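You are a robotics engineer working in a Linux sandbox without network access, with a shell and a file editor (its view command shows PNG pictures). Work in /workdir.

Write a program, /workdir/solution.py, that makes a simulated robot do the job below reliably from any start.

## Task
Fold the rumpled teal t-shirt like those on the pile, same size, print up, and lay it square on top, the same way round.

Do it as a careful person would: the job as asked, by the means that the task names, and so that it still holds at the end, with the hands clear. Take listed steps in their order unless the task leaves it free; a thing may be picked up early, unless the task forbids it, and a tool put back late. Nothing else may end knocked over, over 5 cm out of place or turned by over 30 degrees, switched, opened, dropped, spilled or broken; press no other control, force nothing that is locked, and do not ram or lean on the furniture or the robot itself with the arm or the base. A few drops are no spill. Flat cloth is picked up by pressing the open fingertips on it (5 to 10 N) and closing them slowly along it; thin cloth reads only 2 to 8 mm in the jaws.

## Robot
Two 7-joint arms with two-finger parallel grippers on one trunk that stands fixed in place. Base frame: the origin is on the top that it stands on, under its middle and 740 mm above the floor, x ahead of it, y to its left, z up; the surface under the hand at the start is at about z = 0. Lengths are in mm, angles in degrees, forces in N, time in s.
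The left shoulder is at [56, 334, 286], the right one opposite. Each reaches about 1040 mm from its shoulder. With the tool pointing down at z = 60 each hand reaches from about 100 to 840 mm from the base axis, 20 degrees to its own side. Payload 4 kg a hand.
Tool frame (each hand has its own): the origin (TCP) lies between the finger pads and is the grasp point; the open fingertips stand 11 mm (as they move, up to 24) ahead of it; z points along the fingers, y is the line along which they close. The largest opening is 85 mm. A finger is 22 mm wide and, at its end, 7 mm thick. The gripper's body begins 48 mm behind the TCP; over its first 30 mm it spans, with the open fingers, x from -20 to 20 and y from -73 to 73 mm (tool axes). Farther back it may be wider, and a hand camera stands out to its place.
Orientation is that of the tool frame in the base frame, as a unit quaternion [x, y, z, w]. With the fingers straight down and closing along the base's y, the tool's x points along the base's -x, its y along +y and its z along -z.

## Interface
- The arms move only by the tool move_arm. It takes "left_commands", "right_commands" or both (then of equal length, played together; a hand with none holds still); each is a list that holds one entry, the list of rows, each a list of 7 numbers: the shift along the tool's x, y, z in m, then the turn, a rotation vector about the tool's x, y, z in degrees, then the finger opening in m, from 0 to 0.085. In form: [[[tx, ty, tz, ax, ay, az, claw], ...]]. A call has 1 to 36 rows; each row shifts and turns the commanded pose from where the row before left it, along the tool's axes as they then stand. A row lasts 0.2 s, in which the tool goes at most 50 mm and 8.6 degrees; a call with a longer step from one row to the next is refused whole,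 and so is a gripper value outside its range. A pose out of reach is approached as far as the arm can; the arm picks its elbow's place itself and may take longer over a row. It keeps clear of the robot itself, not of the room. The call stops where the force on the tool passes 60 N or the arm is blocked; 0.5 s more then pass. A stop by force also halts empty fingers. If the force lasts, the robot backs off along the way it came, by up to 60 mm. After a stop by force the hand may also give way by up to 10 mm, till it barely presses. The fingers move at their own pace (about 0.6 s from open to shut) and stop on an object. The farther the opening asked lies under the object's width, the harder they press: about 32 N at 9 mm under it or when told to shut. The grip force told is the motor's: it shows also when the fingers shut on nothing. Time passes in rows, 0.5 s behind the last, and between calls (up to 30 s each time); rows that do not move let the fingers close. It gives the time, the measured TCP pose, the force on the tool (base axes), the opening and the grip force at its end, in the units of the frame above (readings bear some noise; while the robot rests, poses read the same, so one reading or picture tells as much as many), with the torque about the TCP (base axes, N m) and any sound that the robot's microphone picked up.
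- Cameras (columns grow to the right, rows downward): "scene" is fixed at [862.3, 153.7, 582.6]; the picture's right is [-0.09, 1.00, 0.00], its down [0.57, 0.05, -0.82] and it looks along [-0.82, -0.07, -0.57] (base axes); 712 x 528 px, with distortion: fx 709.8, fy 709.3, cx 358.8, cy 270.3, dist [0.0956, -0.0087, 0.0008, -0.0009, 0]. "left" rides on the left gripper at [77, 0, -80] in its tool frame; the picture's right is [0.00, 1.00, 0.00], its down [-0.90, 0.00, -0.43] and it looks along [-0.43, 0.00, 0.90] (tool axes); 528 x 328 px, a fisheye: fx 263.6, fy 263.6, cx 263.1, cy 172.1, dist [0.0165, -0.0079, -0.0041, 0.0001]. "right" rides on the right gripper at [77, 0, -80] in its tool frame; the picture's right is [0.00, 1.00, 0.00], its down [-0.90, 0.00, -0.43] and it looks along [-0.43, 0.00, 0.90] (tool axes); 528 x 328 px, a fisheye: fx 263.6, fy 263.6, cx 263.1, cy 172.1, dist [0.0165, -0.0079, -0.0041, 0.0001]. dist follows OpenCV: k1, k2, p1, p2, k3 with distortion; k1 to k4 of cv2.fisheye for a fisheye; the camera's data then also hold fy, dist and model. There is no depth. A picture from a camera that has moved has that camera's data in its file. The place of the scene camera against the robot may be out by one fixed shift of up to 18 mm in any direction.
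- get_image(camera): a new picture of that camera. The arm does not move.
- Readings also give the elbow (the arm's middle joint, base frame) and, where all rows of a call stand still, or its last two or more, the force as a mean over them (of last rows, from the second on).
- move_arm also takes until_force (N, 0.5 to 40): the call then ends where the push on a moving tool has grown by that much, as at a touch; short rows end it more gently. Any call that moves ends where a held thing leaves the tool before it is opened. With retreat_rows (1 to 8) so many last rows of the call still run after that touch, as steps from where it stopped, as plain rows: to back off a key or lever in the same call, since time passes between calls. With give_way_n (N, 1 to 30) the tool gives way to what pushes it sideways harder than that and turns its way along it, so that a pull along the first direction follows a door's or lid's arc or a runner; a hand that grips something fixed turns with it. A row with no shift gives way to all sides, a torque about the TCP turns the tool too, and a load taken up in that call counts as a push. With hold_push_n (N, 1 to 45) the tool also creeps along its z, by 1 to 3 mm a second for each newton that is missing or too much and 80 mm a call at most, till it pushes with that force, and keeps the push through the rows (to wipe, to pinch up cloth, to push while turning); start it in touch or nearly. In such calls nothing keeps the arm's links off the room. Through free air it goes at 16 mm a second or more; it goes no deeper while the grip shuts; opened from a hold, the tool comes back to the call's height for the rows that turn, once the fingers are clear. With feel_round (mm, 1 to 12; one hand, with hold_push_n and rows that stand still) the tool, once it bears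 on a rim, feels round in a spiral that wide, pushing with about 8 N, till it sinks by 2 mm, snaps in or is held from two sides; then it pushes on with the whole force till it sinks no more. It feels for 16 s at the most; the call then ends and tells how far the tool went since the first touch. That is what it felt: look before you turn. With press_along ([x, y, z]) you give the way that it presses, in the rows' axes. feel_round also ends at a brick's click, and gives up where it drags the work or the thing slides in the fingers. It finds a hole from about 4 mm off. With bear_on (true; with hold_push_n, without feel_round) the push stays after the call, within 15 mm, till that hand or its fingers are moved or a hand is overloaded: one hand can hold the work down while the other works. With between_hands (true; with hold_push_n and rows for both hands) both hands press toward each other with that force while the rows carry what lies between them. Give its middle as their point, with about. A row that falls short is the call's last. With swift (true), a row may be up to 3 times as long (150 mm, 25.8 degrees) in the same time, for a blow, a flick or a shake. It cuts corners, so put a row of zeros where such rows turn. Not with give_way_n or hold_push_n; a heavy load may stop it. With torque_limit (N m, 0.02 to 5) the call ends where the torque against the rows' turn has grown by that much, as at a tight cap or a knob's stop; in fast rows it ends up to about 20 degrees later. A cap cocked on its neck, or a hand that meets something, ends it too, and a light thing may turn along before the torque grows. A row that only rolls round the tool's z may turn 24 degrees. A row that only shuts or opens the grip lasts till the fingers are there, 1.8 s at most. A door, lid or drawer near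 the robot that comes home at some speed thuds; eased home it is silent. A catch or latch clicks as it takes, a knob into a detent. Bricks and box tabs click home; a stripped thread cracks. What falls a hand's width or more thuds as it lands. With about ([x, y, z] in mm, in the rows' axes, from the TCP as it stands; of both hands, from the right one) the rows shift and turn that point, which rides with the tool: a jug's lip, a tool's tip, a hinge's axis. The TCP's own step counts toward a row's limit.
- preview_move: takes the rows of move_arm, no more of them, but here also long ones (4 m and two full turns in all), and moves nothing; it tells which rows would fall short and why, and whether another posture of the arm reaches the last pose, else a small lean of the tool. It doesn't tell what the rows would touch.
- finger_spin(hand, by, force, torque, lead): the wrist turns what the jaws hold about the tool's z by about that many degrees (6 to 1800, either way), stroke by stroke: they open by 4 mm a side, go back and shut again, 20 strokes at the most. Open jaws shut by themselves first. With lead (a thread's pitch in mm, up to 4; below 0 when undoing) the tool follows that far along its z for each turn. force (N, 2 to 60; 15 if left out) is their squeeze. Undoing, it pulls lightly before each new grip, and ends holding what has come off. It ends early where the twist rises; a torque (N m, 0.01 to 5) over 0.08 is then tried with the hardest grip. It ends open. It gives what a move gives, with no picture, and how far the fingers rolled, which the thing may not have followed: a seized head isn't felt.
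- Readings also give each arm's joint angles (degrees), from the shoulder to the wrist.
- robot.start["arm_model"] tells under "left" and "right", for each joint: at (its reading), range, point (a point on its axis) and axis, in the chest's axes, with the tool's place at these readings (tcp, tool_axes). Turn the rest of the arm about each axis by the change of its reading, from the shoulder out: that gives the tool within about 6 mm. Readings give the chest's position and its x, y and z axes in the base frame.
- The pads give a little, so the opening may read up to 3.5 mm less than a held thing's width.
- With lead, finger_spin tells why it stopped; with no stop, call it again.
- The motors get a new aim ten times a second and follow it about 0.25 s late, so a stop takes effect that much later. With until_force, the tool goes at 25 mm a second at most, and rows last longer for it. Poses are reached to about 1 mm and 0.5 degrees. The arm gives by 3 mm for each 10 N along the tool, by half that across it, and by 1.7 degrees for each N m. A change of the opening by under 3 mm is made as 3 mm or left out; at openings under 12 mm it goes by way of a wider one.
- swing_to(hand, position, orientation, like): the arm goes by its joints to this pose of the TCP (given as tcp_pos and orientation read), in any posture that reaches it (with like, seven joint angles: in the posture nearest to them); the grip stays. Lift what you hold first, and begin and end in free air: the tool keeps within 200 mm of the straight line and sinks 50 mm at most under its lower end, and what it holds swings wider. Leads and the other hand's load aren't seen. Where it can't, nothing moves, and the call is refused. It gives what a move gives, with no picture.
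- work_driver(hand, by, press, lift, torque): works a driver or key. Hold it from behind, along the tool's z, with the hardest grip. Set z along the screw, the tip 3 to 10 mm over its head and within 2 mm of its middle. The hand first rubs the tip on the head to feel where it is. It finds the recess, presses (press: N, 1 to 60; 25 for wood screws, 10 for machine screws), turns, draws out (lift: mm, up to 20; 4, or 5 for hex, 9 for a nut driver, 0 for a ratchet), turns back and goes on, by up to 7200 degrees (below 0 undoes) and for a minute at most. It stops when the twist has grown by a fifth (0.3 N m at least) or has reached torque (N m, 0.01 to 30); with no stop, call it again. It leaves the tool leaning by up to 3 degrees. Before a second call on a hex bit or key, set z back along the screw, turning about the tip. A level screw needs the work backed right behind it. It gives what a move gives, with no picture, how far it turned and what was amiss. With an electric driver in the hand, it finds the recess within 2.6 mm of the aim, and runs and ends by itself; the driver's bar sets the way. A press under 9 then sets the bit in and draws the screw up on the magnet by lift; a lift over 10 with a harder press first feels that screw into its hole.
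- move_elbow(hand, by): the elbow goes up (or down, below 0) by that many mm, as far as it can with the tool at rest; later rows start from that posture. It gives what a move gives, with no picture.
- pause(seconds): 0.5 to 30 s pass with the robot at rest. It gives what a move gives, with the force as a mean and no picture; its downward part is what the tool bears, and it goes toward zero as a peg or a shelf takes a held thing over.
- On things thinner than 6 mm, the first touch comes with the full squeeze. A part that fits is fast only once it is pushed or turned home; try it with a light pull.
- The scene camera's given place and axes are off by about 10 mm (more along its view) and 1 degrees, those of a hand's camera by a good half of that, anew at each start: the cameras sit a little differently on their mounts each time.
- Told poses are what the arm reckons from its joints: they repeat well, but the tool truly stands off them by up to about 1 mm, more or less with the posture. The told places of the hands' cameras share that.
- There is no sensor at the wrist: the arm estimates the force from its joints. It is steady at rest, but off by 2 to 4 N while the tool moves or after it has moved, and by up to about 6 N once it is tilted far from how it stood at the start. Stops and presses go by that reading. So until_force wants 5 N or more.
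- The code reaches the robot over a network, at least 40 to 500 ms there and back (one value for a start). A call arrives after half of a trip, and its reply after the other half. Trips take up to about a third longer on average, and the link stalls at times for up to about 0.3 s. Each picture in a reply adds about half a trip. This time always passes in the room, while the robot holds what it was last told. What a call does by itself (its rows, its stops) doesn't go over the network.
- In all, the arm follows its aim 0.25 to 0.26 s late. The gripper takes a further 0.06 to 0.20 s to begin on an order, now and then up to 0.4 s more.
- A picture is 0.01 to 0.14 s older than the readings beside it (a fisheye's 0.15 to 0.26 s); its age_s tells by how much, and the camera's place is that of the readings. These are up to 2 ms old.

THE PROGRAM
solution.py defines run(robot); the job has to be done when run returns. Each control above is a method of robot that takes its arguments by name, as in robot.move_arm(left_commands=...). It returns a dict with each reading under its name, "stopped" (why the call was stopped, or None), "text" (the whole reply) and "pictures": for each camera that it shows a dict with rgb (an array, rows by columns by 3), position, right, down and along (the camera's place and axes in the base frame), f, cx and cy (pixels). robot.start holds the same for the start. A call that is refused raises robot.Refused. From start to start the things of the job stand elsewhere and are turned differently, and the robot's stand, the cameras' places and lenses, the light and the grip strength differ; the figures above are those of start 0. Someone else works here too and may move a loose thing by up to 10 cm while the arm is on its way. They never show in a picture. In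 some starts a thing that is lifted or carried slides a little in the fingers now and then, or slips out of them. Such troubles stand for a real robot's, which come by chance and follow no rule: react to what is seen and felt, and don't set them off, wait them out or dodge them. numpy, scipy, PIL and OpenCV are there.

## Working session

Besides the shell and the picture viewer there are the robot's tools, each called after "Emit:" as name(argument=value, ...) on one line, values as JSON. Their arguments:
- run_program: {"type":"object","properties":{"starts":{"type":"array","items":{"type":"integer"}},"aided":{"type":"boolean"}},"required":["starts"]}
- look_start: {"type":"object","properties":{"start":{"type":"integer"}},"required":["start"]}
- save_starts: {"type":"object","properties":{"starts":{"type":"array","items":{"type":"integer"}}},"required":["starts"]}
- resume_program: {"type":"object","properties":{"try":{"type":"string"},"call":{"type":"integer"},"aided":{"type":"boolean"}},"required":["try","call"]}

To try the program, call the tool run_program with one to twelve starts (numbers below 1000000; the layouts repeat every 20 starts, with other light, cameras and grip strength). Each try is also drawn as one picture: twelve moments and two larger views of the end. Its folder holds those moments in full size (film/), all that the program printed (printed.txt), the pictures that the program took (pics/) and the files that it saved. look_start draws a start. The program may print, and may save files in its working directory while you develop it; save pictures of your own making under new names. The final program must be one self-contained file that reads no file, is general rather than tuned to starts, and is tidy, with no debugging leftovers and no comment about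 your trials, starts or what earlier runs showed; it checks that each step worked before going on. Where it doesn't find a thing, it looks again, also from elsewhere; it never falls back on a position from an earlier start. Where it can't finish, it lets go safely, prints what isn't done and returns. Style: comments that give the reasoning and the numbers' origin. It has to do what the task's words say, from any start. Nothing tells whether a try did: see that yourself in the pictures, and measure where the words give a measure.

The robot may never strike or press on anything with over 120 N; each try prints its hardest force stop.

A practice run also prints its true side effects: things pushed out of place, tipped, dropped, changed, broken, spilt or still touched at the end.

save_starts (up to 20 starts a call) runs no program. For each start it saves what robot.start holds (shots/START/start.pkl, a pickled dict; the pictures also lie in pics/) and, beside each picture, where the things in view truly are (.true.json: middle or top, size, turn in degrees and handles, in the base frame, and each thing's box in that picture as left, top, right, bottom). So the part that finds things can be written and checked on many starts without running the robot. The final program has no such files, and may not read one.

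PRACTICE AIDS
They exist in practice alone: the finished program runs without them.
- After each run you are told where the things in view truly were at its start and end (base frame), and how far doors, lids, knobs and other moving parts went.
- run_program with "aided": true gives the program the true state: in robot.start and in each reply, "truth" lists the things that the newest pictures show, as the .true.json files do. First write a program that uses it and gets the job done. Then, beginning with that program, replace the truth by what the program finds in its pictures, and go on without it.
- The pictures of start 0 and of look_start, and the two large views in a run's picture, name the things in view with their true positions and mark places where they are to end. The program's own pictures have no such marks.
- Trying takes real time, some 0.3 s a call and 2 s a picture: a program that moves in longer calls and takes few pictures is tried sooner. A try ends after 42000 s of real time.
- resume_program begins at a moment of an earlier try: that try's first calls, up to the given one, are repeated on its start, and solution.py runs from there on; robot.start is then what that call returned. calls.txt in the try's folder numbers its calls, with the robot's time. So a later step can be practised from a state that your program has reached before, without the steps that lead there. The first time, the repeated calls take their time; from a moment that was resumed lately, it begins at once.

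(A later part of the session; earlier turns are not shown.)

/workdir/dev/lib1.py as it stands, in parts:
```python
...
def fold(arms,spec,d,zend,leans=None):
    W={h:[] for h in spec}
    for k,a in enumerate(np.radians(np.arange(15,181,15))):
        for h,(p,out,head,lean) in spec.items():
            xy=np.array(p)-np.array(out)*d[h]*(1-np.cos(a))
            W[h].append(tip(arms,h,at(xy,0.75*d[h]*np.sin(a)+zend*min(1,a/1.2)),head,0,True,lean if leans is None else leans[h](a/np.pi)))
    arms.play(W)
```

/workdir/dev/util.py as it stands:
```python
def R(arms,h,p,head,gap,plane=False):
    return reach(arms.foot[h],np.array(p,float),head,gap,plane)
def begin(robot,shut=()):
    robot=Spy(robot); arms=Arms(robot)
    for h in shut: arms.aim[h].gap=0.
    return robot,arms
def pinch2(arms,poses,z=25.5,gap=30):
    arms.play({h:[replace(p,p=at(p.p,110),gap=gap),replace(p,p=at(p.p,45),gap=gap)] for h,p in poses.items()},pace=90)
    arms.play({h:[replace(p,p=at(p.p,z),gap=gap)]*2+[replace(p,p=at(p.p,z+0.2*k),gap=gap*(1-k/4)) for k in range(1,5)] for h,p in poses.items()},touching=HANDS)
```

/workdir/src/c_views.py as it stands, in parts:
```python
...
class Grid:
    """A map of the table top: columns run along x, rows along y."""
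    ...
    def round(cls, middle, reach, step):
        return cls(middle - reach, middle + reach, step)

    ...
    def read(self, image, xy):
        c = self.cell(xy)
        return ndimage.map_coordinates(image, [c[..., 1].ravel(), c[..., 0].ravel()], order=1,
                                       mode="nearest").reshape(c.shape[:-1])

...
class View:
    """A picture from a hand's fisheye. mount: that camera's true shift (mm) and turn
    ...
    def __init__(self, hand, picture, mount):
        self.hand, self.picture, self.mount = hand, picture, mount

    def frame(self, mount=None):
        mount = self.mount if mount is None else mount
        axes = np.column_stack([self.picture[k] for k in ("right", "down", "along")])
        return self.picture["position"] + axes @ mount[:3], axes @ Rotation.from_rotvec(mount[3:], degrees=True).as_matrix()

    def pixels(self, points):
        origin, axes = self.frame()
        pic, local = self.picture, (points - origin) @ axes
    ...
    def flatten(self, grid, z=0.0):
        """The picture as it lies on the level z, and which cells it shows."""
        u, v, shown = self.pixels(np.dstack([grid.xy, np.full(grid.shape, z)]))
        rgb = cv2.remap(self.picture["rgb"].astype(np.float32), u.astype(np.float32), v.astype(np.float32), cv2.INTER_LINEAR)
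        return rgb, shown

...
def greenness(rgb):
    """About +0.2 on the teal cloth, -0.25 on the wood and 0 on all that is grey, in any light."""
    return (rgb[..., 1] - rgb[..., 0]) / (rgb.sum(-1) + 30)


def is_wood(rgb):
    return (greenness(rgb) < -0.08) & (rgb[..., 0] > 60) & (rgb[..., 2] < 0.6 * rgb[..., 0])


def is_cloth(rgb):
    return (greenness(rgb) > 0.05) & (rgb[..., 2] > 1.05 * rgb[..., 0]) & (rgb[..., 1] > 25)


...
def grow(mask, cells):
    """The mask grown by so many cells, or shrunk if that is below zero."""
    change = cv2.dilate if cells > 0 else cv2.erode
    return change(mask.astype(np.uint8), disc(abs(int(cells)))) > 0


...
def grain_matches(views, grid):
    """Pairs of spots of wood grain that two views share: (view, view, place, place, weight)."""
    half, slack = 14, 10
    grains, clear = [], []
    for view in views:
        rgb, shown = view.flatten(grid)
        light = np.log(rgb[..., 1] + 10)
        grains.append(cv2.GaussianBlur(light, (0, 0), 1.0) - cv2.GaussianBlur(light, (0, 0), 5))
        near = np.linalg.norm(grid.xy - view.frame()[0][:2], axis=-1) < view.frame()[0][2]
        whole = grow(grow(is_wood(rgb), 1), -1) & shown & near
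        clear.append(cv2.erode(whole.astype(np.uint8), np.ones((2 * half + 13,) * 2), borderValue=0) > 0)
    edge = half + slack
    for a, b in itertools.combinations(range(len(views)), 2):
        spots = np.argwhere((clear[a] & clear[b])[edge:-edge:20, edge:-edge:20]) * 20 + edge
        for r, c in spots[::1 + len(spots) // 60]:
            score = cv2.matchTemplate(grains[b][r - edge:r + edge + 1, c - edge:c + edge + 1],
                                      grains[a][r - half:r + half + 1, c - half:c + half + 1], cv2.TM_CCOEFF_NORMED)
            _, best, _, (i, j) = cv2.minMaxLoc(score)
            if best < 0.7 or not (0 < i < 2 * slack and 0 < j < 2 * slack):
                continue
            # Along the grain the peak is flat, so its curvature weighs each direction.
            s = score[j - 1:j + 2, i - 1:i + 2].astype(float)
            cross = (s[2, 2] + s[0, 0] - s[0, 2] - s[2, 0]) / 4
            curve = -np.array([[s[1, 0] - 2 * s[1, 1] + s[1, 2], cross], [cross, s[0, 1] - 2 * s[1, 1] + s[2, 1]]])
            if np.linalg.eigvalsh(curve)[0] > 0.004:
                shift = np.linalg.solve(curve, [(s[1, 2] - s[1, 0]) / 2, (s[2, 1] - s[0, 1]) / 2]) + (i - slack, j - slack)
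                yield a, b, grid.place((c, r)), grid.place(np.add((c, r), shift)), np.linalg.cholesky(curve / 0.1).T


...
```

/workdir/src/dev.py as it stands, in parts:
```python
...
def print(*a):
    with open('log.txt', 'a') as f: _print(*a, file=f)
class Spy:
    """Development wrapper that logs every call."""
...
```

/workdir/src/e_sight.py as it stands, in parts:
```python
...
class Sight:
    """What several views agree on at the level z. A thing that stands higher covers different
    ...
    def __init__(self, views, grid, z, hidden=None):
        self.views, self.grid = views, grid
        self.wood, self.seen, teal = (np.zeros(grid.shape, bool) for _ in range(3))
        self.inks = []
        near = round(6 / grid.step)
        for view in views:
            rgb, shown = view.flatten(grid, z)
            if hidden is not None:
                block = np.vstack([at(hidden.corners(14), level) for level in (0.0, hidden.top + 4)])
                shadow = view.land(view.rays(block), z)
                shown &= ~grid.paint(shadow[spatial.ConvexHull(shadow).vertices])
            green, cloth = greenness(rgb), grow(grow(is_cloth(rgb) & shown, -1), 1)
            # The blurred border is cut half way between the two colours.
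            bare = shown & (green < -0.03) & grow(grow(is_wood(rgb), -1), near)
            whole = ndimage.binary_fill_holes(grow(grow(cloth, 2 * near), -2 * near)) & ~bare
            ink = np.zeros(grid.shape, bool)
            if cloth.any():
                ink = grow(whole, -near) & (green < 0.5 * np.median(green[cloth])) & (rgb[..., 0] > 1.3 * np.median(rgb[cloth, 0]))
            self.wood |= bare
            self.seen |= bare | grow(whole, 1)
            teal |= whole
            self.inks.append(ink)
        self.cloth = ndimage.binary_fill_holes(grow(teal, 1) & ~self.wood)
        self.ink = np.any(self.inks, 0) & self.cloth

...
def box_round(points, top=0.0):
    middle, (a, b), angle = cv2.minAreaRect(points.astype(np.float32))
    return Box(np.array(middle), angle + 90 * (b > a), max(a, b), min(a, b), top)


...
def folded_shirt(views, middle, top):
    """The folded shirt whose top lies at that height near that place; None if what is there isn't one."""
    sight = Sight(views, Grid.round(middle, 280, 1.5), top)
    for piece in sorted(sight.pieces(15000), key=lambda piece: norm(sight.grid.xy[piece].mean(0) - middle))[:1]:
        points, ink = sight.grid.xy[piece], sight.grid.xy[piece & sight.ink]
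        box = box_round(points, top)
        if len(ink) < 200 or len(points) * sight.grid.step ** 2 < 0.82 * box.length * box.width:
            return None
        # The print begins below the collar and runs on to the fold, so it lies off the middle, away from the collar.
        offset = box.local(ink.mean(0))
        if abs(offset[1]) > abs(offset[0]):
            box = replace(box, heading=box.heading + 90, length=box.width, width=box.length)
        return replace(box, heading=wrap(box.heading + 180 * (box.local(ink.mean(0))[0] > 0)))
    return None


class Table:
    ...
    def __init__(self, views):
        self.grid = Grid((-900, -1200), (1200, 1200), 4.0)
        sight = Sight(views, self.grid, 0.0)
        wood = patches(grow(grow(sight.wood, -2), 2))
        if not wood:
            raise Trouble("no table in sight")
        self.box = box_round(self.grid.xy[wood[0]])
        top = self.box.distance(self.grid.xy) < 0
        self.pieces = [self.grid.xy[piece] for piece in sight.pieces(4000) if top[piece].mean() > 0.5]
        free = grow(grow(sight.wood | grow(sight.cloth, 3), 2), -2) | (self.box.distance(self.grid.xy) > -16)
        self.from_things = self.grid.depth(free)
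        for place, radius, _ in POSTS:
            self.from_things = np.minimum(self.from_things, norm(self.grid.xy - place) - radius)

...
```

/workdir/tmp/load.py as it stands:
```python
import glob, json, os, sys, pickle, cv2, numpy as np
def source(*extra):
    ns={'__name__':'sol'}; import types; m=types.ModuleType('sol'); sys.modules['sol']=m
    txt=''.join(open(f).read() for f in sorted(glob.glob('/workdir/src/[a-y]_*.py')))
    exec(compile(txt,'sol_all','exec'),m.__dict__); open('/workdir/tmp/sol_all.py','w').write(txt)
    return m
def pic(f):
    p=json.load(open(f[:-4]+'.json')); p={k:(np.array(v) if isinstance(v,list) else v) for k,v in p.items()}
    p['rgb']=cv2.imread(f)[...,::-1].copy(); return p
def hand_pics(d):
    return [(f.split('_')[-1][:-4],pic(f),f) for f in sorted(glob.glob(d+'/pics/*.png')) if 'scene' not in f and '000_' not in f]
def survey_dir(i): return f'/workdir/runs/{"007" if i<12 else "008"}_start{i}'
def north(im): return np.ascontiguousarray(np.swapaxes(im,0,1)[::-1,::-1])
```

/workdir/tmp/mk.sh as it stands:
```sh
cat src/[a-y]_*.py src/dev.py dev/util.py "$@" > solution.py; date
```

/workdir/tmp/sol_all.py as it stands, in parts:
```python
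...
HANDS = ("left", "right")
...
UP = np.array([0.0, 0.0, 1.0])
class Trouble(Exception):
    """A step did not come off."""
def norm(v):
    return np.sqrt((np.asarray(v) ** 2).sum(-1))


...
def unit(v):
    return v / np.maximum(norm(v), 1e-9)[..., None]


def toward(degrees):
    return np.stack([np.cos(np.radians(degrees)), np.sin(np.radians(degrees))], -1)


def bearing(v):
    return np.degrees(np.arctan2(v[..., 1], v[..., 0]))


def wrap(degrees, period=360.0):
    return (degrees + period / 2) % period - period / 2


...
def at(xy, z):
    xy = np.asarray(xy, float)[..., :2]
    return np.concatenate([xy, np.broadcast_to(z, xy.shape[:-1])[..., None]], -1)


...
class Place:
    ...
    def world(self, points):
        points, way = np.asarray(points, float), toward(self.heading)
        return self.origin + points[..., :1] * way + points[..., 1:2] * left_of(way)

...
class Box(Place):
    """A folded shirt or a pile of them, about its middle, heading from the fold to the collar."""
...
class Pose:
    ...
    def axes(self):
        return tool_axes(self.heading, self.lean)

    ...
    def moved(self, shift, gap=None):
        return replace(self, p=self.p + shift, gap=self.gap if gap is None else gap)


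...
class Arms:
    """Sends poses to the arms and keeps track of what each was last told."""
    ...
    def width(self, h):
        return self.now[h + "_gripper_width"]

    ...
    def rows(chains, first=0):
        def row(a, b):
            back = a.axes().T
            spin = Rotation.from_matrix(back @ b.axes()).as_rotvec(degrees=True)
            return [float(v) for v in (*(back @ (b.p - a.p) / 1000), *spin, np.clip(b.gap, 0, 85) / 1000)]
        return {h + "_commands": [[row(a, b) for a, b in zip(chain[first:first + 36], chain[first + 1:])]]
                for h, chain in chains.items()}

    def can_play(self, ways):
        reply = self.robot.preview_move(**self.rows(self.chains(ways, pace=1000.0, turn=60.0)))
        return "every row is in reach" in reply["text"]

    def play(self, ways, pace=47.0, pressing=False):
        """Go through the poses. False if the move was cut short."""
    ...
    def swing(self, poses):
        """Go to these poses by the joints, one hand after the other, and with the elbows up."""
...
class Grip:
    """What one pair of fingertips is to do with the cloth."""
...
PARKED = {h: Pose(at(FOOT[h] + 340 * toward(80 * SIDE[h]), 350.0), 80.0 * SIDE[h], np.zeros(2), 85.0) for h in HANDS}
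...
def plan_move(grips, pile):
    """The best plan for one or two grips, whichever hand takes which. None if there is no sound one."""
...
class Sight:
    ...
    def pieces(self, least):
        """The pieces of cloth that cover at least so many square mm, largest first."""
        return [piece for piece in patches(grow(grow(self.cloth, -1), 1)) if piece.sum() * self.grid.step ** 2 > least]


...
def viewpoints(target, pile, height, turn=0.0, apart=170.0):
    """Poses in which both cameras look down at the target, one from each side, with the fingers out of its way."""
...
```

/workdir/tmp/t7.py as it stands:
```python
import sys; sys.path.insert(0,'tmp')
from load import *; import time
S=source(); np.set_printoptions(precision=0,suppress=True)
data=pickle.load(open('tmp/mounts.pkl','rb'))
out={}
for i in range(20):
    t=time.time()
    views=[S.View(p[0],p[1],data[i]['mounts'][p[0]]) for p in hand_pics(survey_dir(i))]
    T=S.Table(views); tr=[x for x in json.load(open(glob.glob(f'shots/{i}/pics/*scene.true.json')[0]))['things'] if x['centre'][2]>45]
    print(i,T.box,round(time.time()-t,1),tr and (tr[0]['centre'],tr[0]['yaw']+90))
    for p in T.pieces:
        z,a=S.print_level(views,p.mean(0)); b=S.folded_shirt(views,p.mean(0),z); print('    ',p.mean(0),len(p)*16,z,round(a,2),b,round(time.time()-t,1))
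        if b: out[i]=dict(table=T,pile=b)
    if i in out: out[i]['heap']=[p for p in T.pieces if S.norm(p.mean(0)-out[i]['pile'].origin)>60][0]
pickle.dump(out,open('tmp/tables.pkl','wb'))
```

```bash
cd /workdir; python3 - <<'E'
s=open('src/c_views.py').read()
s=s.replace('''        self.hand, self.picture, self.mount = hand, picture, mount
''','''        self.hand, self.picture, self.mount = hand, picture, mount
        # Exposure differs from picture to picture, so the table's hue is taken from each.
        rgb = picture["rgb"].astype(np.float32)
        hues = greenness(rgb)[(greenness(rgb) < -0.08) & (rgb[..., 0] > 80) & (rgb[..., 2] < 0.55 * rgb[..., 0])]
        self.wood_hue = np.median(hues) if len(hues) else -0.2

    def is_wood(self, rgb):
        return (greenness(rgb) < 0.6 * self.wood_hue) & (rgb[..., 0] > 60) & (rgb[..., 2] < 0.55 * rgb[..., 0])
''')
a=s.index('def is_wood(rgb)'); b=s.index('def is_cloth')
s=s[:a]+s[b:]
s=s.replace("grow(grow(is_wood(rgb), 1), -1)","grow(grow(view.is_wood(rgb), 1), -1)")
open('src/c_views.py','w').write(s)
s=open('src/e_sight.py').read()
s=s.replace("grow(grow(is_wood(rgb), -1), near)","grow(grow(view.is_wood(rgb), -1), near + 1)")
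s=s.replace('''    sight = Sight(views, Grid.round(middle, 280, 1.5), top)
''','''    # Its rounded edges reach out farthest some 10 mm below the top.
    sight = Sight(views, Grid.round(middle, 280, 1.5), top - 10)
''')
s=s.replace("self.box = box_round(self.grid.xy[wood[0]])","self.box = box_round(self.grid.xy[grow(wood[0], -1)])")
open('src/e_sight.py','w').write(s)
E
python3 tmp/t7.py 2>&1 | sed 's/np.float64//g; s/\(\.[0-9]\)[0-9]*/\1/g; s/origin=array//g' | grep -v "0.0 None"
```

```text
0 Box(([198., 102.]), heading=90.0, length=1411.9, width=707.9, top=0.0) 0.8 ([341.0, 417.0, 52.0], 167.0)
     [340. 425.] 36768 58.0 0.7 Box(([344., 419.]), heading=(167.2), length=220.3, width=184.0, top=(58.0)) 1.8
     [405. 114.] 31568 130.0 0.3 None 2.7
1 Box(([218., 206.]), heading=45.0, length=1419.8, width=724.0, top=0.0) 0.7 ([536.0, 292.0, 52.0], 127.0)
     [544. 294.] 36384 60.0 0.5 Box(([537., 290.]), heading=(128.4), length=216.6, width=182.2, top=(60.0)) 1.7
2 Box(([ 198., -200.]), heading=90.0, length=1399.9, width=699.9, top=0.0) 0.7 ([364.0, 133.0, 52.0], 152.0)
     [363. 130.] 34080 56.0 0.8 Box(([363., 129.]), heading=(152.6), length=222.0, width=184.3, top=(56.0)) 1.6
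3 Box(([216.,  68.]), heading=45.0, length=1408.5, width=718.4, top=0.0) 0.7 ([600.0, 193.0, 52.0], 133.0)
     [607. 194.] 34816 56.0 0.6 Box(([599., 192.]), heading=(133.7), length=219.8, width=182.4, top=(56.0)) 1.6
4 Box(([288., 140.]), heading=45.2, length=1415.4, width=717.6, top=0.0) 0.7 ([607.0, 280.0, 52.0], 119.0)
     [618. 281.] 38064 56.0 0.7 Box(([606., 277.]), heading=(120.0), length=222.4, width=189.5, top=(56.0)) 1.6
5 Box(([251., 103.]), heading=45.0, length=1411.3, width=718.4, top=0.0) 0.7 ([531.0, 169.0, 52.0], 117.0)
     [538. 167.] 35648 56.0 0.9 Box(([531., 167.]), heading=(117.7), length=223.2, width=183.3, top=(56.0)) 1.6
     [348. -14.] 30960 84.0 0.4 Box(([528., 161.]), heading=(118.3), length=168.5, width=165.1, top=(84.0)) 2.5
6 Box(([257., 177.]), heading=45.1, length=1418.5, width=723.2, top=0.0) 0.7 ([545.0, 284.0, 52.0], 136.0)
     [555. 287.] 35664 58.0 0.6 Box(([548., 282.]), heading=(136.8), length=221.6, width=185.2, top=(58.0)) 1.6
7 Box(([322., 177.]), heading=45.3, length=1417.0, width=721.2, top=0.0) 0.8 ([646.0, 324.0, 52.0], 145.0)
     [656. 326.] 36288 62.0 0.8 Box(([647., 319.]), heading=(146.3), length=215.0, width=187.6, top=(62.0)) 1.7
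8 Box(([289., 215.]), heading=46.0, length=1426.9, width=724.4, top=0.0) 0.7 ([590.0, 339.0, 52.0], 116.0)
     [604. 346.] 38288 62.0 0.7 Box(([589., 336.]), heading=(116.2), length=217.8, width=188.0, top=(62.0)) 1.7
9 Box(([256., 174.]), heading=45.0, length=1411.3, width=721.2, top=0.0) 0.7 ([590.0, 300.0, 52.0], 129.0)
     [602. 301.] 36784 56.0 0.5 Box(([593., 295.]), heading=(128.6), length=221.6, width=184.5, top=(56.0)) 1.6
10 Box(([288., 140.]), heading=45.0, length=1414.2, width=718.4, top=0.0) 0.7 ([631.0, 258.0, 52.0], 161.0)
     [643. 258.] 35664 56.0 0.7 Box(([633., 257.]), heading=(162.0), length=221.7, width=185.4, top=(56.0)) 1.6
11 Box(([278., 222.]), heading=46.1, length=1427.0, width=754.9, top=0.0) 0.7 ([618.0, 352.0, 52.0], 127.0)
     [633. 357.] 37872 58.0 0.8 Box(([619., 350.]), heading=(125.9), length=223.4, width=188.4, top=(58.0)) 1.7
12 Box(([359., 213.]), heading=45.0, length=1414.2, width=721.2, top=0.0) 0.7 ([661.0, 357.0, 52.0], 135.0)
     [676. 361.] 38704 58.0 0.6 Box(([662., 351.]), heading=(135.6), length=221.3, width=193.1, top=(58.0)) 1.6
13 Box(([ 192., -192.]), heading=90.0, length=1415.9, width=719.9, top=0.0) 0.7 ([334.0, 139.0, 52.0], 195.0)
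     [335. 139.] 34336 58.0 0.7 Box(([337., 139.]), heading=(-164.2), length=220.4, width=182.8, top=(58.0)) 1.6
14 Box(([255., 175.]), heading=45.1, length=1418.0, width=719.2, top=0.0) 0.7 ([506.0, 341.0, 52.0], 145.0)
     [510. 344.] 35840 60.0 0.6 Box(([507., 338.]), heading=(145.0), length=216.0, width=183.4, top=(60.0)) 1.6
15 Box(([78., 64.]), heading=45.3, length=1409.1, width=724.8, top=0.0) 0.7 ([273.0, 188.0, 52.0], 148.0)
     [272. 187.] 34544 58.0 0.7 Box(([274., 184.]), heading=(147.5), length=221.2, width=184.3, top=(58.0)) 1.6
     [163. -57.] 30640 140.0 0.5 None 2.4
16 Box(([216., 142.]), heading=45.0, length=1411.3, width=726.9, top=0.0) 0.7 ([502.0, 334.0, 52.0], 148.0)
     [506. 337.] 35408 54.0 0.7 Box(([503., 333.]), heading=(148.6), length=221.8, width=184.7, top=(54.0)) 1.7
17 Box(([245.,  55.]), heading=90.6, length=1414.5, width=717.3, top=0.0) 0.7 ([377.0, 374.0, 52.0], 180.0)
     [378. 381.] 36032 56.0 0.8 Box(([377., 376.]), heading=(-180.0), length=222.0, width=186.0, top=(56.0)) 1.7
18 Box(([ 75., -64.]), heading=135.2, length=1420.5, width=728.9, top=0.0) 0.7 []
     [-109.  205.] 46384 58.0 0.4 Box(([-82., 192.]), heading=(-119.0), length=219.1, width=203.0, top=(58.0)) 1.7
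19 Box(([321., 174.]), heading=45.6, length=1407.5, width=715.1, top=0.0) 0.7 ([643.0, 330.0, 52.0], 156.0)
     [655. 331.] 37120 56.0 0.9 Box(([644., 325.]), heading=(156.3), length=220.9, width=188.2, top=(56.0)) 1.7
```

```bash
cd /workdir; cat > src/f_hands.py <<'E'


# ---------------------------------------------------------------- looking and handling

class Worker:
    """The robot with its eyes and hands, and what it knows of the table."""

    def __init__(self, robot):
        self.robot, self.arms = robot, Arms(robot)
        self.mounts = {h: np.zeros(6) for h in HANDS}
        self.table = self.pile = None

    def photos(self, poses, swing=True):
        if swing:
            self.arms.swing(poses)
        # The last rows stand still, as a fisheye's picture is up to 0.26 s old.
        self.arms.play({h: [pose, pose] for h, pose in poses.items()})
        return [View(h, self.robot.get_image(camera=h)["pictures"][h], self.mounts[h]) for h in poses]

    def look(self, target, height=600.0):
        """Four views of the target, so that fingers and arms hide no part of it in all of them."""
        return (self.photos(viewpoints(target, self.pile, height))
                + self.photos(viewpoints(target, self.pile, height - 40, turn=45.0, apart=130.0)))

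    def holds(self, h):
        # Empty jaws read 0, a single fold of this cloth about 2 mm.
        return self.arms.width(h) > 0.8

    def handle(self, plan, gap=32.0, floor=0.0, wipe=24.0):
        """Pinch the cloth with jaws that open by gap, take it along the plan's ways, and let go of it."""
        arms, poses = self.arms, plan.poses
        arms.swing({**{h: PARKED[h] for h in HANDS if h not in poses}, **{h: way[0] for h, way in poses.items()}})
        if not arms.can_play({h: way[1:] for h, way in poses.items()}):
            raise Trouble("the arms can't follow the planned way")
        try:
            self.pinch(plan, gap)
            done = arms.play({h: way[2:-1] for h, way in poses.items()})
            if not done or not all(self.holds(h) for h in poses):
                raise Trouble("the cloth slipped on the way")
        except Trouble:
            raise
        self.let_go(plan, wipe)

    def pinch(self, plan, gap):
        def across_edge(h):
            line = unit(plan.poses[h][1].axes()[:2, 1])
            return at(line * np.sign(line @ toward(plan.grips[h].out[0])), 0.0)

        # The inner finger stays where it is put down and pins the cloth, while the outer one sweeps the edge up to it.
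        # Aiming 1 mm into the table presses with 5 to 8 N, as the arm gives by 3 mm for 10 N.
        steps = [(1, 45), (1, 10), (1, -1.2), (1, -1.2), (0.75, -0.5), (0.5, -0.5), (0.25, -0.5), (0, -0.5), (0, -0.5)]
        ways = {h: [way[1].moved(across_edge(h) * gap * s / 2 + UP * z, gap * s) for s, z in steps] for h, way in plan.poses.items()}
        self.arms.play({h: [plan.poses[h][0].moved(0, gap), way[0]] for h, way in ways.items()})
        if not self.arms.play({h: way[1:] for h, way in ways.items()}, pressing=True):
            raise Trouble("a hand was stopped as it pinched")
        if not all(self.holds(h) for h in ways):
            raise Trouble("a pinch came up empty")

    def let_go(self, plan, wipe):
        """Open without pushing the cloth back, stroke the edge flat with the trailing finger, and rise."""
        ways = {}
        for h, way in plan.poses.items():
            on = at(unit((plan.grips[h].way[-1] - plan.grips[h].way[-2])[:2]), 0.0)
            ways[h] = [way[-2].moved(on * 3, 12.0), way[-2].moved(on * 12, 24.0), way[-2].moved(on * (12 + wipe), 24.0),
                       way[-2].moved(on * (12 + wipe) + UP * 35, 24.0), way[-1].moved(0, 24.0)]
        self.arms.play(ways)
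E
cat > src/g_ways.py <<'E'


# ---------------------------------------------------------------- the ways of the fingertips

def fold_grip(start, end, out, height):
    """A flap's edge goes over on an arc that is flatter than a half circle, so that it doesn't pull on the fold."""
    angle = np.linspace(0, np.pi, 11)
    xy = start + (end - start) * ((1 - np.cos(angle)) / 2)[:, None]
    z = 0.375 * norm(end - start) * np.sin(angle) + height * np.minimum(1, angle / 1.2)
    return Grip(at(xy, z), np.full(len(angle), out))
E
cat > dev/e9.py <<'E'
def setup(robot):
    robot=Spy(robot); w=Worker(robot)
    w.mounts['left'][:]=[-0.22,-9.11,3.89,-0.35,0.14,-0.16]; w.mounts['right'][:]=[-0.5,0.48,-6.66,-0.19,-0.13,-0.65]
    w.pile=Box(np.array([342.,418]),167.,224,187,58.)
    return robot,w
def shot(w,name,c,z=4,hide=True,height=600):
    views=w.look(np.array(c,float),height); w.robot.get_image(camera='scene')
    g=Grid.round(np.array(c,float),300,1.5); s=Sight(views,g,z,w.pile if hide else None)
    ims=[np.swapaxes(v.flatten(g,z)[0],0,1)[::-1,::-1,::-1].astype(np.uint8) for v in views]
    cv2.imwrite(name+'.png',np.hstack(ims))
    ps=s.pieces(3000)
    if not ps: return None
    pts=g.xy[ps[0]]; print(name,box_round(pts)); return pts
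def carry_grips(a,b,out,dest_mid,travel,length,top,lift=30):
    """a,b pinch points; the held edge ends at dest_mid, having travelled in direction travel"""
    mid=(a+b)/2; half=norm(a-b)/2; u=toward(travel); turn=wrap(travel-out,180) if FLIP is None else wrap(travel-out-180)
    back=-toward(out)
    keys=[(at(mid,0),0),(at(mid+back*0.12*length,0.4*length),0),(at(mid+back*0.5*length,0.85*length),0),(at(mid+back*0.8*length,length+top+lift),0.1)]
    s0=at(dest_mid-u*(length+5),length+top+lift)
    keys+=[((keys[-1][0]+s0)/2,0.55),(s0,1),(at(dest_mid-u*length,length+top-5),1),(at(dest_mid-u*0.72*length,0.8*length+top),1),(at(dest_mid-u*0.36*length,0.47*length+top),1),(at(dest_mid-u*0.1*length,0.2*length+top),1),(at(dest_mid,top+16),1)]
    c=np.array([k[0] for k in keys]); s=np.array([k[1] for k in keys])*turn
    off=at(toward(bearing(a-b)+s)*half,0)
    return [Grip(c+off,out+s),Grip(c-off,out+s)]
FLIP=True
def run(robot):
    robot,w=setup(robot)
    mid=-28; x0=122.75; x1=554
    xf=x1-216
    gs=[fold_grip(np.array([x0+26,mid+s*62]),np.array([2*xf-x0-26-8,mid+s*62]),180.,28) for s in (1,-1)]
    plan=plan_move(gs,w.pile); print(plan.cost,plan.fault,plan.turns)
    w.handle(plan,gap=40)
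    pts=shot(w,'v3',(440,-28),z=10)
E
bash tmp/mk.sh dev/e9.py; sed -i 's# dev/util.py##' tmp/mk.sh;  bash tmp/mk.sh dev/e9.py
```

```text
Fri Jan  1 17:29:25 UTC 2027
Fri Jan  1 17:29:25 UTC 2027
```

Emit:
resume_program(try="010_start0", call=55, aided=true)

```text
start 0: the program ran to its end; ended at 163 s after 18 calls; force stops 0; side effects: none; picture: runs/012_start0/film.png
truly, at the start (base frame, mm): toddler t-shirt middle [400.0, 119.0, 26.0], its own corners (two of the hem, then the upper outer ends) [[383.0, 126.0, 1.0], [413.0, 67.0, 1.0], [432.0, 29.0, 5.0], [339.0, 196.0, 1.0]], the middle of its top edge [393.0, 4.0, 1.0], 24% lying open; folded toddler t-shirt middle [341.0, 417.0, 52.0], turned 77.0 degrees; folded toddler t-shirt middle [332.0, 427.0, 31.0], turned 78.0 degrees; folded toddler t-shirt middle [337.0, 419.0, 10.0], turned 76.0 degrees
truly, at the end (base frame, mm): toddler t-shirt middle [435.0, -32.0, 15.0], its own corners (two of the hem, then the upper outer ends) [[545.0, -86.0, 20.0], [560.0, 14.0, 7.0], [434.0, -70.0, 15.0], [467.0, -59.0, 20.0]], the middle of its top edge [540.0, -29.0, 2.0], 25% lying open
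```

```bash
cd /workdir; cut -c1-300 runs/012_start0/log.txt; python3 - <<'E'
import cv2,glob,numpy as np
a=cv2.imread('/workdir/runs/012_start0/v3.png'); b=cv2.imread(sorted(glob.glob('/workdir/runs/012_start0/pics/*scene.png'))[-1])
b=np.pad(b,((0,0),(0,a.shape[1]-b.shape[1]),(0,0)))
cv2.imwrite('/workdir/tmp/a.png',np.vstack([a,b]))
E
```

```text
8.780959871385205 3.297515192066255 {'left': -1, 'right': -1}
  #1 swing_to t=121.2 real=9 | l [152,38,156] F[2,0,0] w85.1/0 q[62,9,2,132,-21,34,-117]
  #2 swing_to t=124.8 real=12 | r [149,-91,155] F[-1,0,2] w85.1/0 q[68,6,1,134,-3,39,36]
  #3 preview_move every row is in reach
  #4 move_arm t=126.5 real=13 | l [135,48,71] F[2,1,-1] w39.7/0 q[48,25,-15,138,-30,16,-97] | r [128,-92,70] F[0,1,2] w39.7/0 q[81,24,2,136,9,27,17]
  #5 move_arm t=129.4 real=40 | l [153,38,29] F[-1,2,12] w3.2/32 q[45,35,-18,138,-32,6,-92] | r [148,-87,28] F[-4,-2,10] w3.5/32 q[78,32,3,137,12,17,18]
  #6 move_arm t=134.6 real=82 | l [519,40,56] F[1,0,-1] w3.2/32 q[31,44,7,92,-23,41,-98] | r [520,-94,55] F[-2,0,2] w3.2/32 q[27,43,5,94,-14,41,77]
  #7 move_arm t=137.5 real=99 | l [520,39,182] F[1,0,-2] w24.0/0 q[33,34,11,84,-19,59,-105] | r [520,-92,183] F[-1,0,2] w24.3/0 q[28,33,7,86,-11,60,73]
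  #8 swing_to t=140.4 real=101 | r [412,-230,495] F[-2,-2,1] w24.3/0 q[4,-8,0,85,-14,82,34]
  #9 swing_to t=148.2 real=105 | l [416,175,494] F[1,-1,-2] w24.0/0 q[15,-6,2,84,-13,79,30]
  #10 move_arm t=149.8 real=106 | l [416,174,494] F[1,-1,-1] w85.1/0 q[15,-6,1,84,-13,79,30] | r [414,-230,494] F[-2,-1,1] w85.1/0 q[4,-8,0,85,-14,82,34]
  #11 image right {"own_corners":[[545,-86,20],[560,14,7],[434,-70,15],[467,-59,20]],"neck":[540,-29,2],"lies_open":0.25,"top_z":45.0}
  #12 image left {"own_corners":[[545,-86,20],[560,14,7],[434,-70,15],[467,-59,20]],"neck":[540,-29,2],"lies_open":0.25,"top_z":45.0}
  #13 swing_to t=155.5 real=111 | r [385,-142,463] F[-1,-1,2] w85.1/0 q[23,2,-15,78,10,91,-43]
  #14 swing_to t=160.9 real=114 | l [386,90,463] F[1,1,0] w85.1/0 q[41,5,-4,74,11,91,-45]
  #15 move_arm t=162.1 real=115 | l [386,91,463] F[1,0,0] w85.1/0 q[41,5,-3,74,10,90,-45] | r [384,-142,464] F[0,0,2] w85.1/0 q[24,2,-15,77,10,91,-44]
  #16 image right {"own_corners":[[545,-86,20],[560,14,7],[434,-70,15],[467,-59,20]],"neck":[540,-29,2],"lies_open":0.25,"top_z":45.0}
  #17 image left {"own_corners":[[545,-86,20],[560,14,7],[434,-70,15],[467,-59,20]],"neck":[540,-29,2],"lies_open":0.25,"top_z":45.0}
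  #18 image scene {"own_corners":[[545,-86,20],[560,14,7],[434,-70,15],[467,-59,20]],"neck":[540,-29,2],"lies_open":0.25,"top_z":45.0}
v3 Box(origin=array([449.69805908, -29.97232819]), heading=178.49256896972656, length=221.4496307373047, width=177.5306396484375, top=0.0)
```

View /workdir/tmp/a.png

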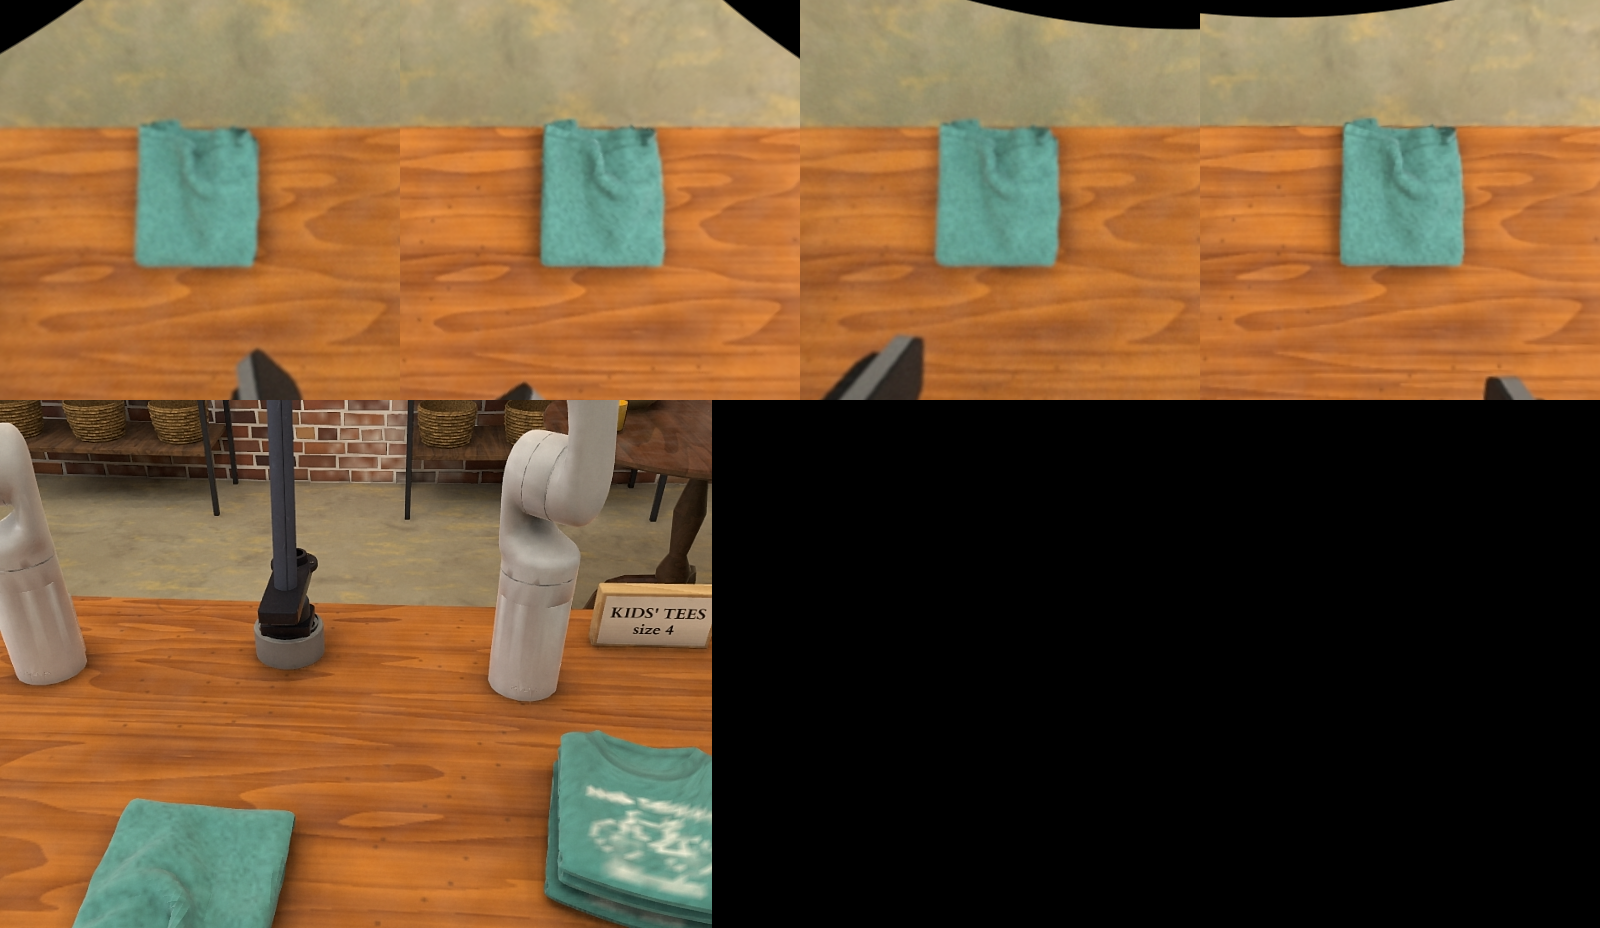

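```bash
cd /workdir; python3 - <<'E'
s=open('dev/e9.py').read()
open('dev/lib2.py','w').write(s[:s.index('def run')])
E
cat > dev/e10.py <<'E'
def run(robot):
    robot,w=setup(robot)
    mid=-30; x0=339
    a,b=np.array([x0+26,mid+60.]),np.array([x0+26,mid-60.])
    dest=w.pile.world((-112+26,0))
    gs=carry_grips(a,b,180.,dest,-13.,195,60)
    print(gs[0].way.round())
    plan=plan_move(gs,w.pile); print(plan.cost,plan.fault,plan.turns)
    arms=w.arms; poses=plan.poses
    arms.swing({h:p[0] for h,p in poses.items()})
    w.pinch(plan,42)
    arms.play({h:p[2:5] for h,p in poses.items()}); robot.get_image(camera='scene')
    arms.play({h:p[5:8] for h,p in poses.items()}); robot.get_image(camera='scene')
    arms.play({h:p[8:-1] for h,p in poses.items()},pace=35); robot.get_image(camera='scene')
    w.let_go(plan,24)
    pts=shot(w,'v4',(342,418),z=70,hide=False,height=480)
E
bash tmp/mk.sh dev/lib2.py dev/e10.py
cat > tmp/show.py <<'E'
import cv2,glob,numpy as np,sys
d=sys.argv[1]; rows=[cv2.imread(f) for f in sorted(glob.glob(d+'/v*.png'))]
n=int(sys.argv[2]) if len(sys.argv)>2 else 0
sc=[cv2.resize(cv2.imread(f),(533,395)) for f in sorted(glob.glob(d+'/pics/*scene.png'))[-n:]] if n else []
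for k in range(0,len(sc),3): rows.append(np.hstack(sc[k:k+3]))
W=max(r.shape[1] for r in rows)
cv2.imwrite('/workdir/tmp/a.png',np.vstack([np.pad(r,((0,0),(0,W-r.shape[1]),(0,0))) for r in rows]))
E
```

```text
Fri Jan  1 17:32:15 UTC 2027
```

Emit:
resume_program(try="012_start0", call=73, aided=true)

```text
start 0: the program ran to its end; ended at 215 s after 22 calls; force stops 0; side effects: none; picture: runs/013_start0/film.png
truly, at the start (base frame, mm): toddler t-shirt middle [400.0, 119.0, 26.0], its own corners (two of the hem, then the upper outer ends) [[383.0, 126.0, 1.0], [413.0, 67.0, 1.0], [432.0, 29.0, 5.0], [339.0, 196.0, 1.0]], the middle of its top edge [393.0, 4.0, 1.0], 24% lying open; folded toddler t-shirt middle [341.0, 417.0, 52.0], turned 77.0 degrees; folded toddler t-shirt middle [332.0, 427.0, 31.0], turned 78.0 degrees; folded toddler t-shirt middle [337.0, 419.0, 10.0], turned 76.0 degrees
truly, at the end (base frame, mm): toddler t-shirt middle [357.0, 412.0, 75.0], its own corners (two of the hem, then the upper outer ends) [[240.0, 361.0, 73.0], [264.0, 514.0, 66.0], [332.0, 370.0, 80.0], [296.0, 395.0, 72.0]], the middle of its top edge [254.0, 445.0, 65.0], 28% lying open; folded toddler t-shirt middle [341.0, 417.0, 52.0], turned 77.0 degrees; folded toddler t-shirt middle [332.0, 427.0, 31.0], turned 78.0 degrees; folded toddler t-shirt middle [337.0, 419.0, 10.0], turned 76.0 degrees
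```

```bash
cd /workdir; cut -c1-230 runs/013_start0/log.txt | grep -v "swing_to\|image [lr]"; python3 tmp/show.py runs/013_start0 4
```

```text
[[365.  30.   0.]
 [388.  30.  78.]
 [462.  30. 166.]
 [522.  30. 285.]
 [383. 266. 285.]
 [244. 502. 285.]
 [249. 501. 250.]
 [302. 489. 216.]
 [371. 473. 152.]
 [420. 462.  99.]
 [439. 457.  76.]]
0.7396422516501925 0.06524544760888773 {'left': -1, 'right': -1}
  #3 move_arm t=177.0 real=110 | l [344,34,71] F[2,-1,-2] w41.6/0 q[38,31,-2,119,-18,24,-114] | r [345,-94,70] F[-2,0,2] w41.6/0 q[30,29,-4,124,-12,23,67]
  #4 move_arm t=179.3 real=134 | l [364,33,32] F[-5,-1,14] w8.3/15 q[35,37,-4,118,-19,19,-110] | r [364,-92,32] F[-6,0,18] w7.2/26 q[26,36,-7,123,-13,17,70]
  #5 move_arm t=181.9 real=168 | l [521,33,311] F[1,0,-2] w7.2/11 q[32,30,6,66,-10,80,-115] | r [518,-97,312] F[-3,1,1] w6.4/22 q[19,24,-2,77,-10,73,70]
  #6 image scene {"own_corners":[[528,-108,103],[534,27,87],[518,-75,192],[531,-67,158]],"neck":[501,-29,86],"lies_open":0.08,"top_z":307.0}
  #7 move_arm t=186.5 real=226 | l [250,504,275] F[1,0,0] w7.2/10 q[-7,-2,40,115,-3,72,-29] | r [219,379,276] F[-2,0,1] w6.1/22 q[78,54,-1,27,3,84,-1]
  #8 image scene {"own_corners":[[231,364,66],[254,510,51],[225,399,152],[242,405,117]],"neck":[223,448,50],"lies_open":0.08,"top_z":271.0}
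  #9 move_arm t=189.5 real=278 | l [440,461,102] F[0,0,0] w7.2/11 q[-4,34,30,107,-30,54,-26] | r [409,336,103] F[-3,-1,3] w6.1/22 q[62,68,-3,29,2,74,14]
  #10 image scene {"own_corners":[[240,361,72],[264,515,65],[323,370,77],[292,394,72]],"neck":[241,439,64],"lies_open":0.26,"top_z":96.0}
  #11 move_arm t=192.8 real=310 | l [440,459,231] F[1,0,-2] w24.0/0 q[3,21,35,99,-18,69,-38] | r [410,335,229] F[-2,1,1] w24.3/0 q[62,60,-2,25,3,82,14]
  #14 move_arm t=202.7 real=317 | l [281,579,390] F[1,0,-1] w85.1/0 q[-54,-3,0,95,-5,81,36] | r [336,221,370] F[-2,-2,2] w84.8/0 q[58,19,-4,82,-4,46,10]
  #19 move_arm t=213.2 real=325 | l [307,471,358] F[1,-1,-1] w85.1/0 q[-29,-5,0,102,1,82,-33] | r [303,280,338] F[1,0,0] w84.8/0 q[76,39,0,49,17,79,-53]
  #22 image scene {"own_corners":[[240,361,73],[264,514,66],[332,370,80],[296,395,72]],"neck":[254,445,65],"lies_open":0.28,"top_z":95.0}
v4 Box(origin=array([351.012146  , 416.19708252]), heading=166.34957885742188, length=224.89157104492188, width=202.56900024414062, top=0.0)
```

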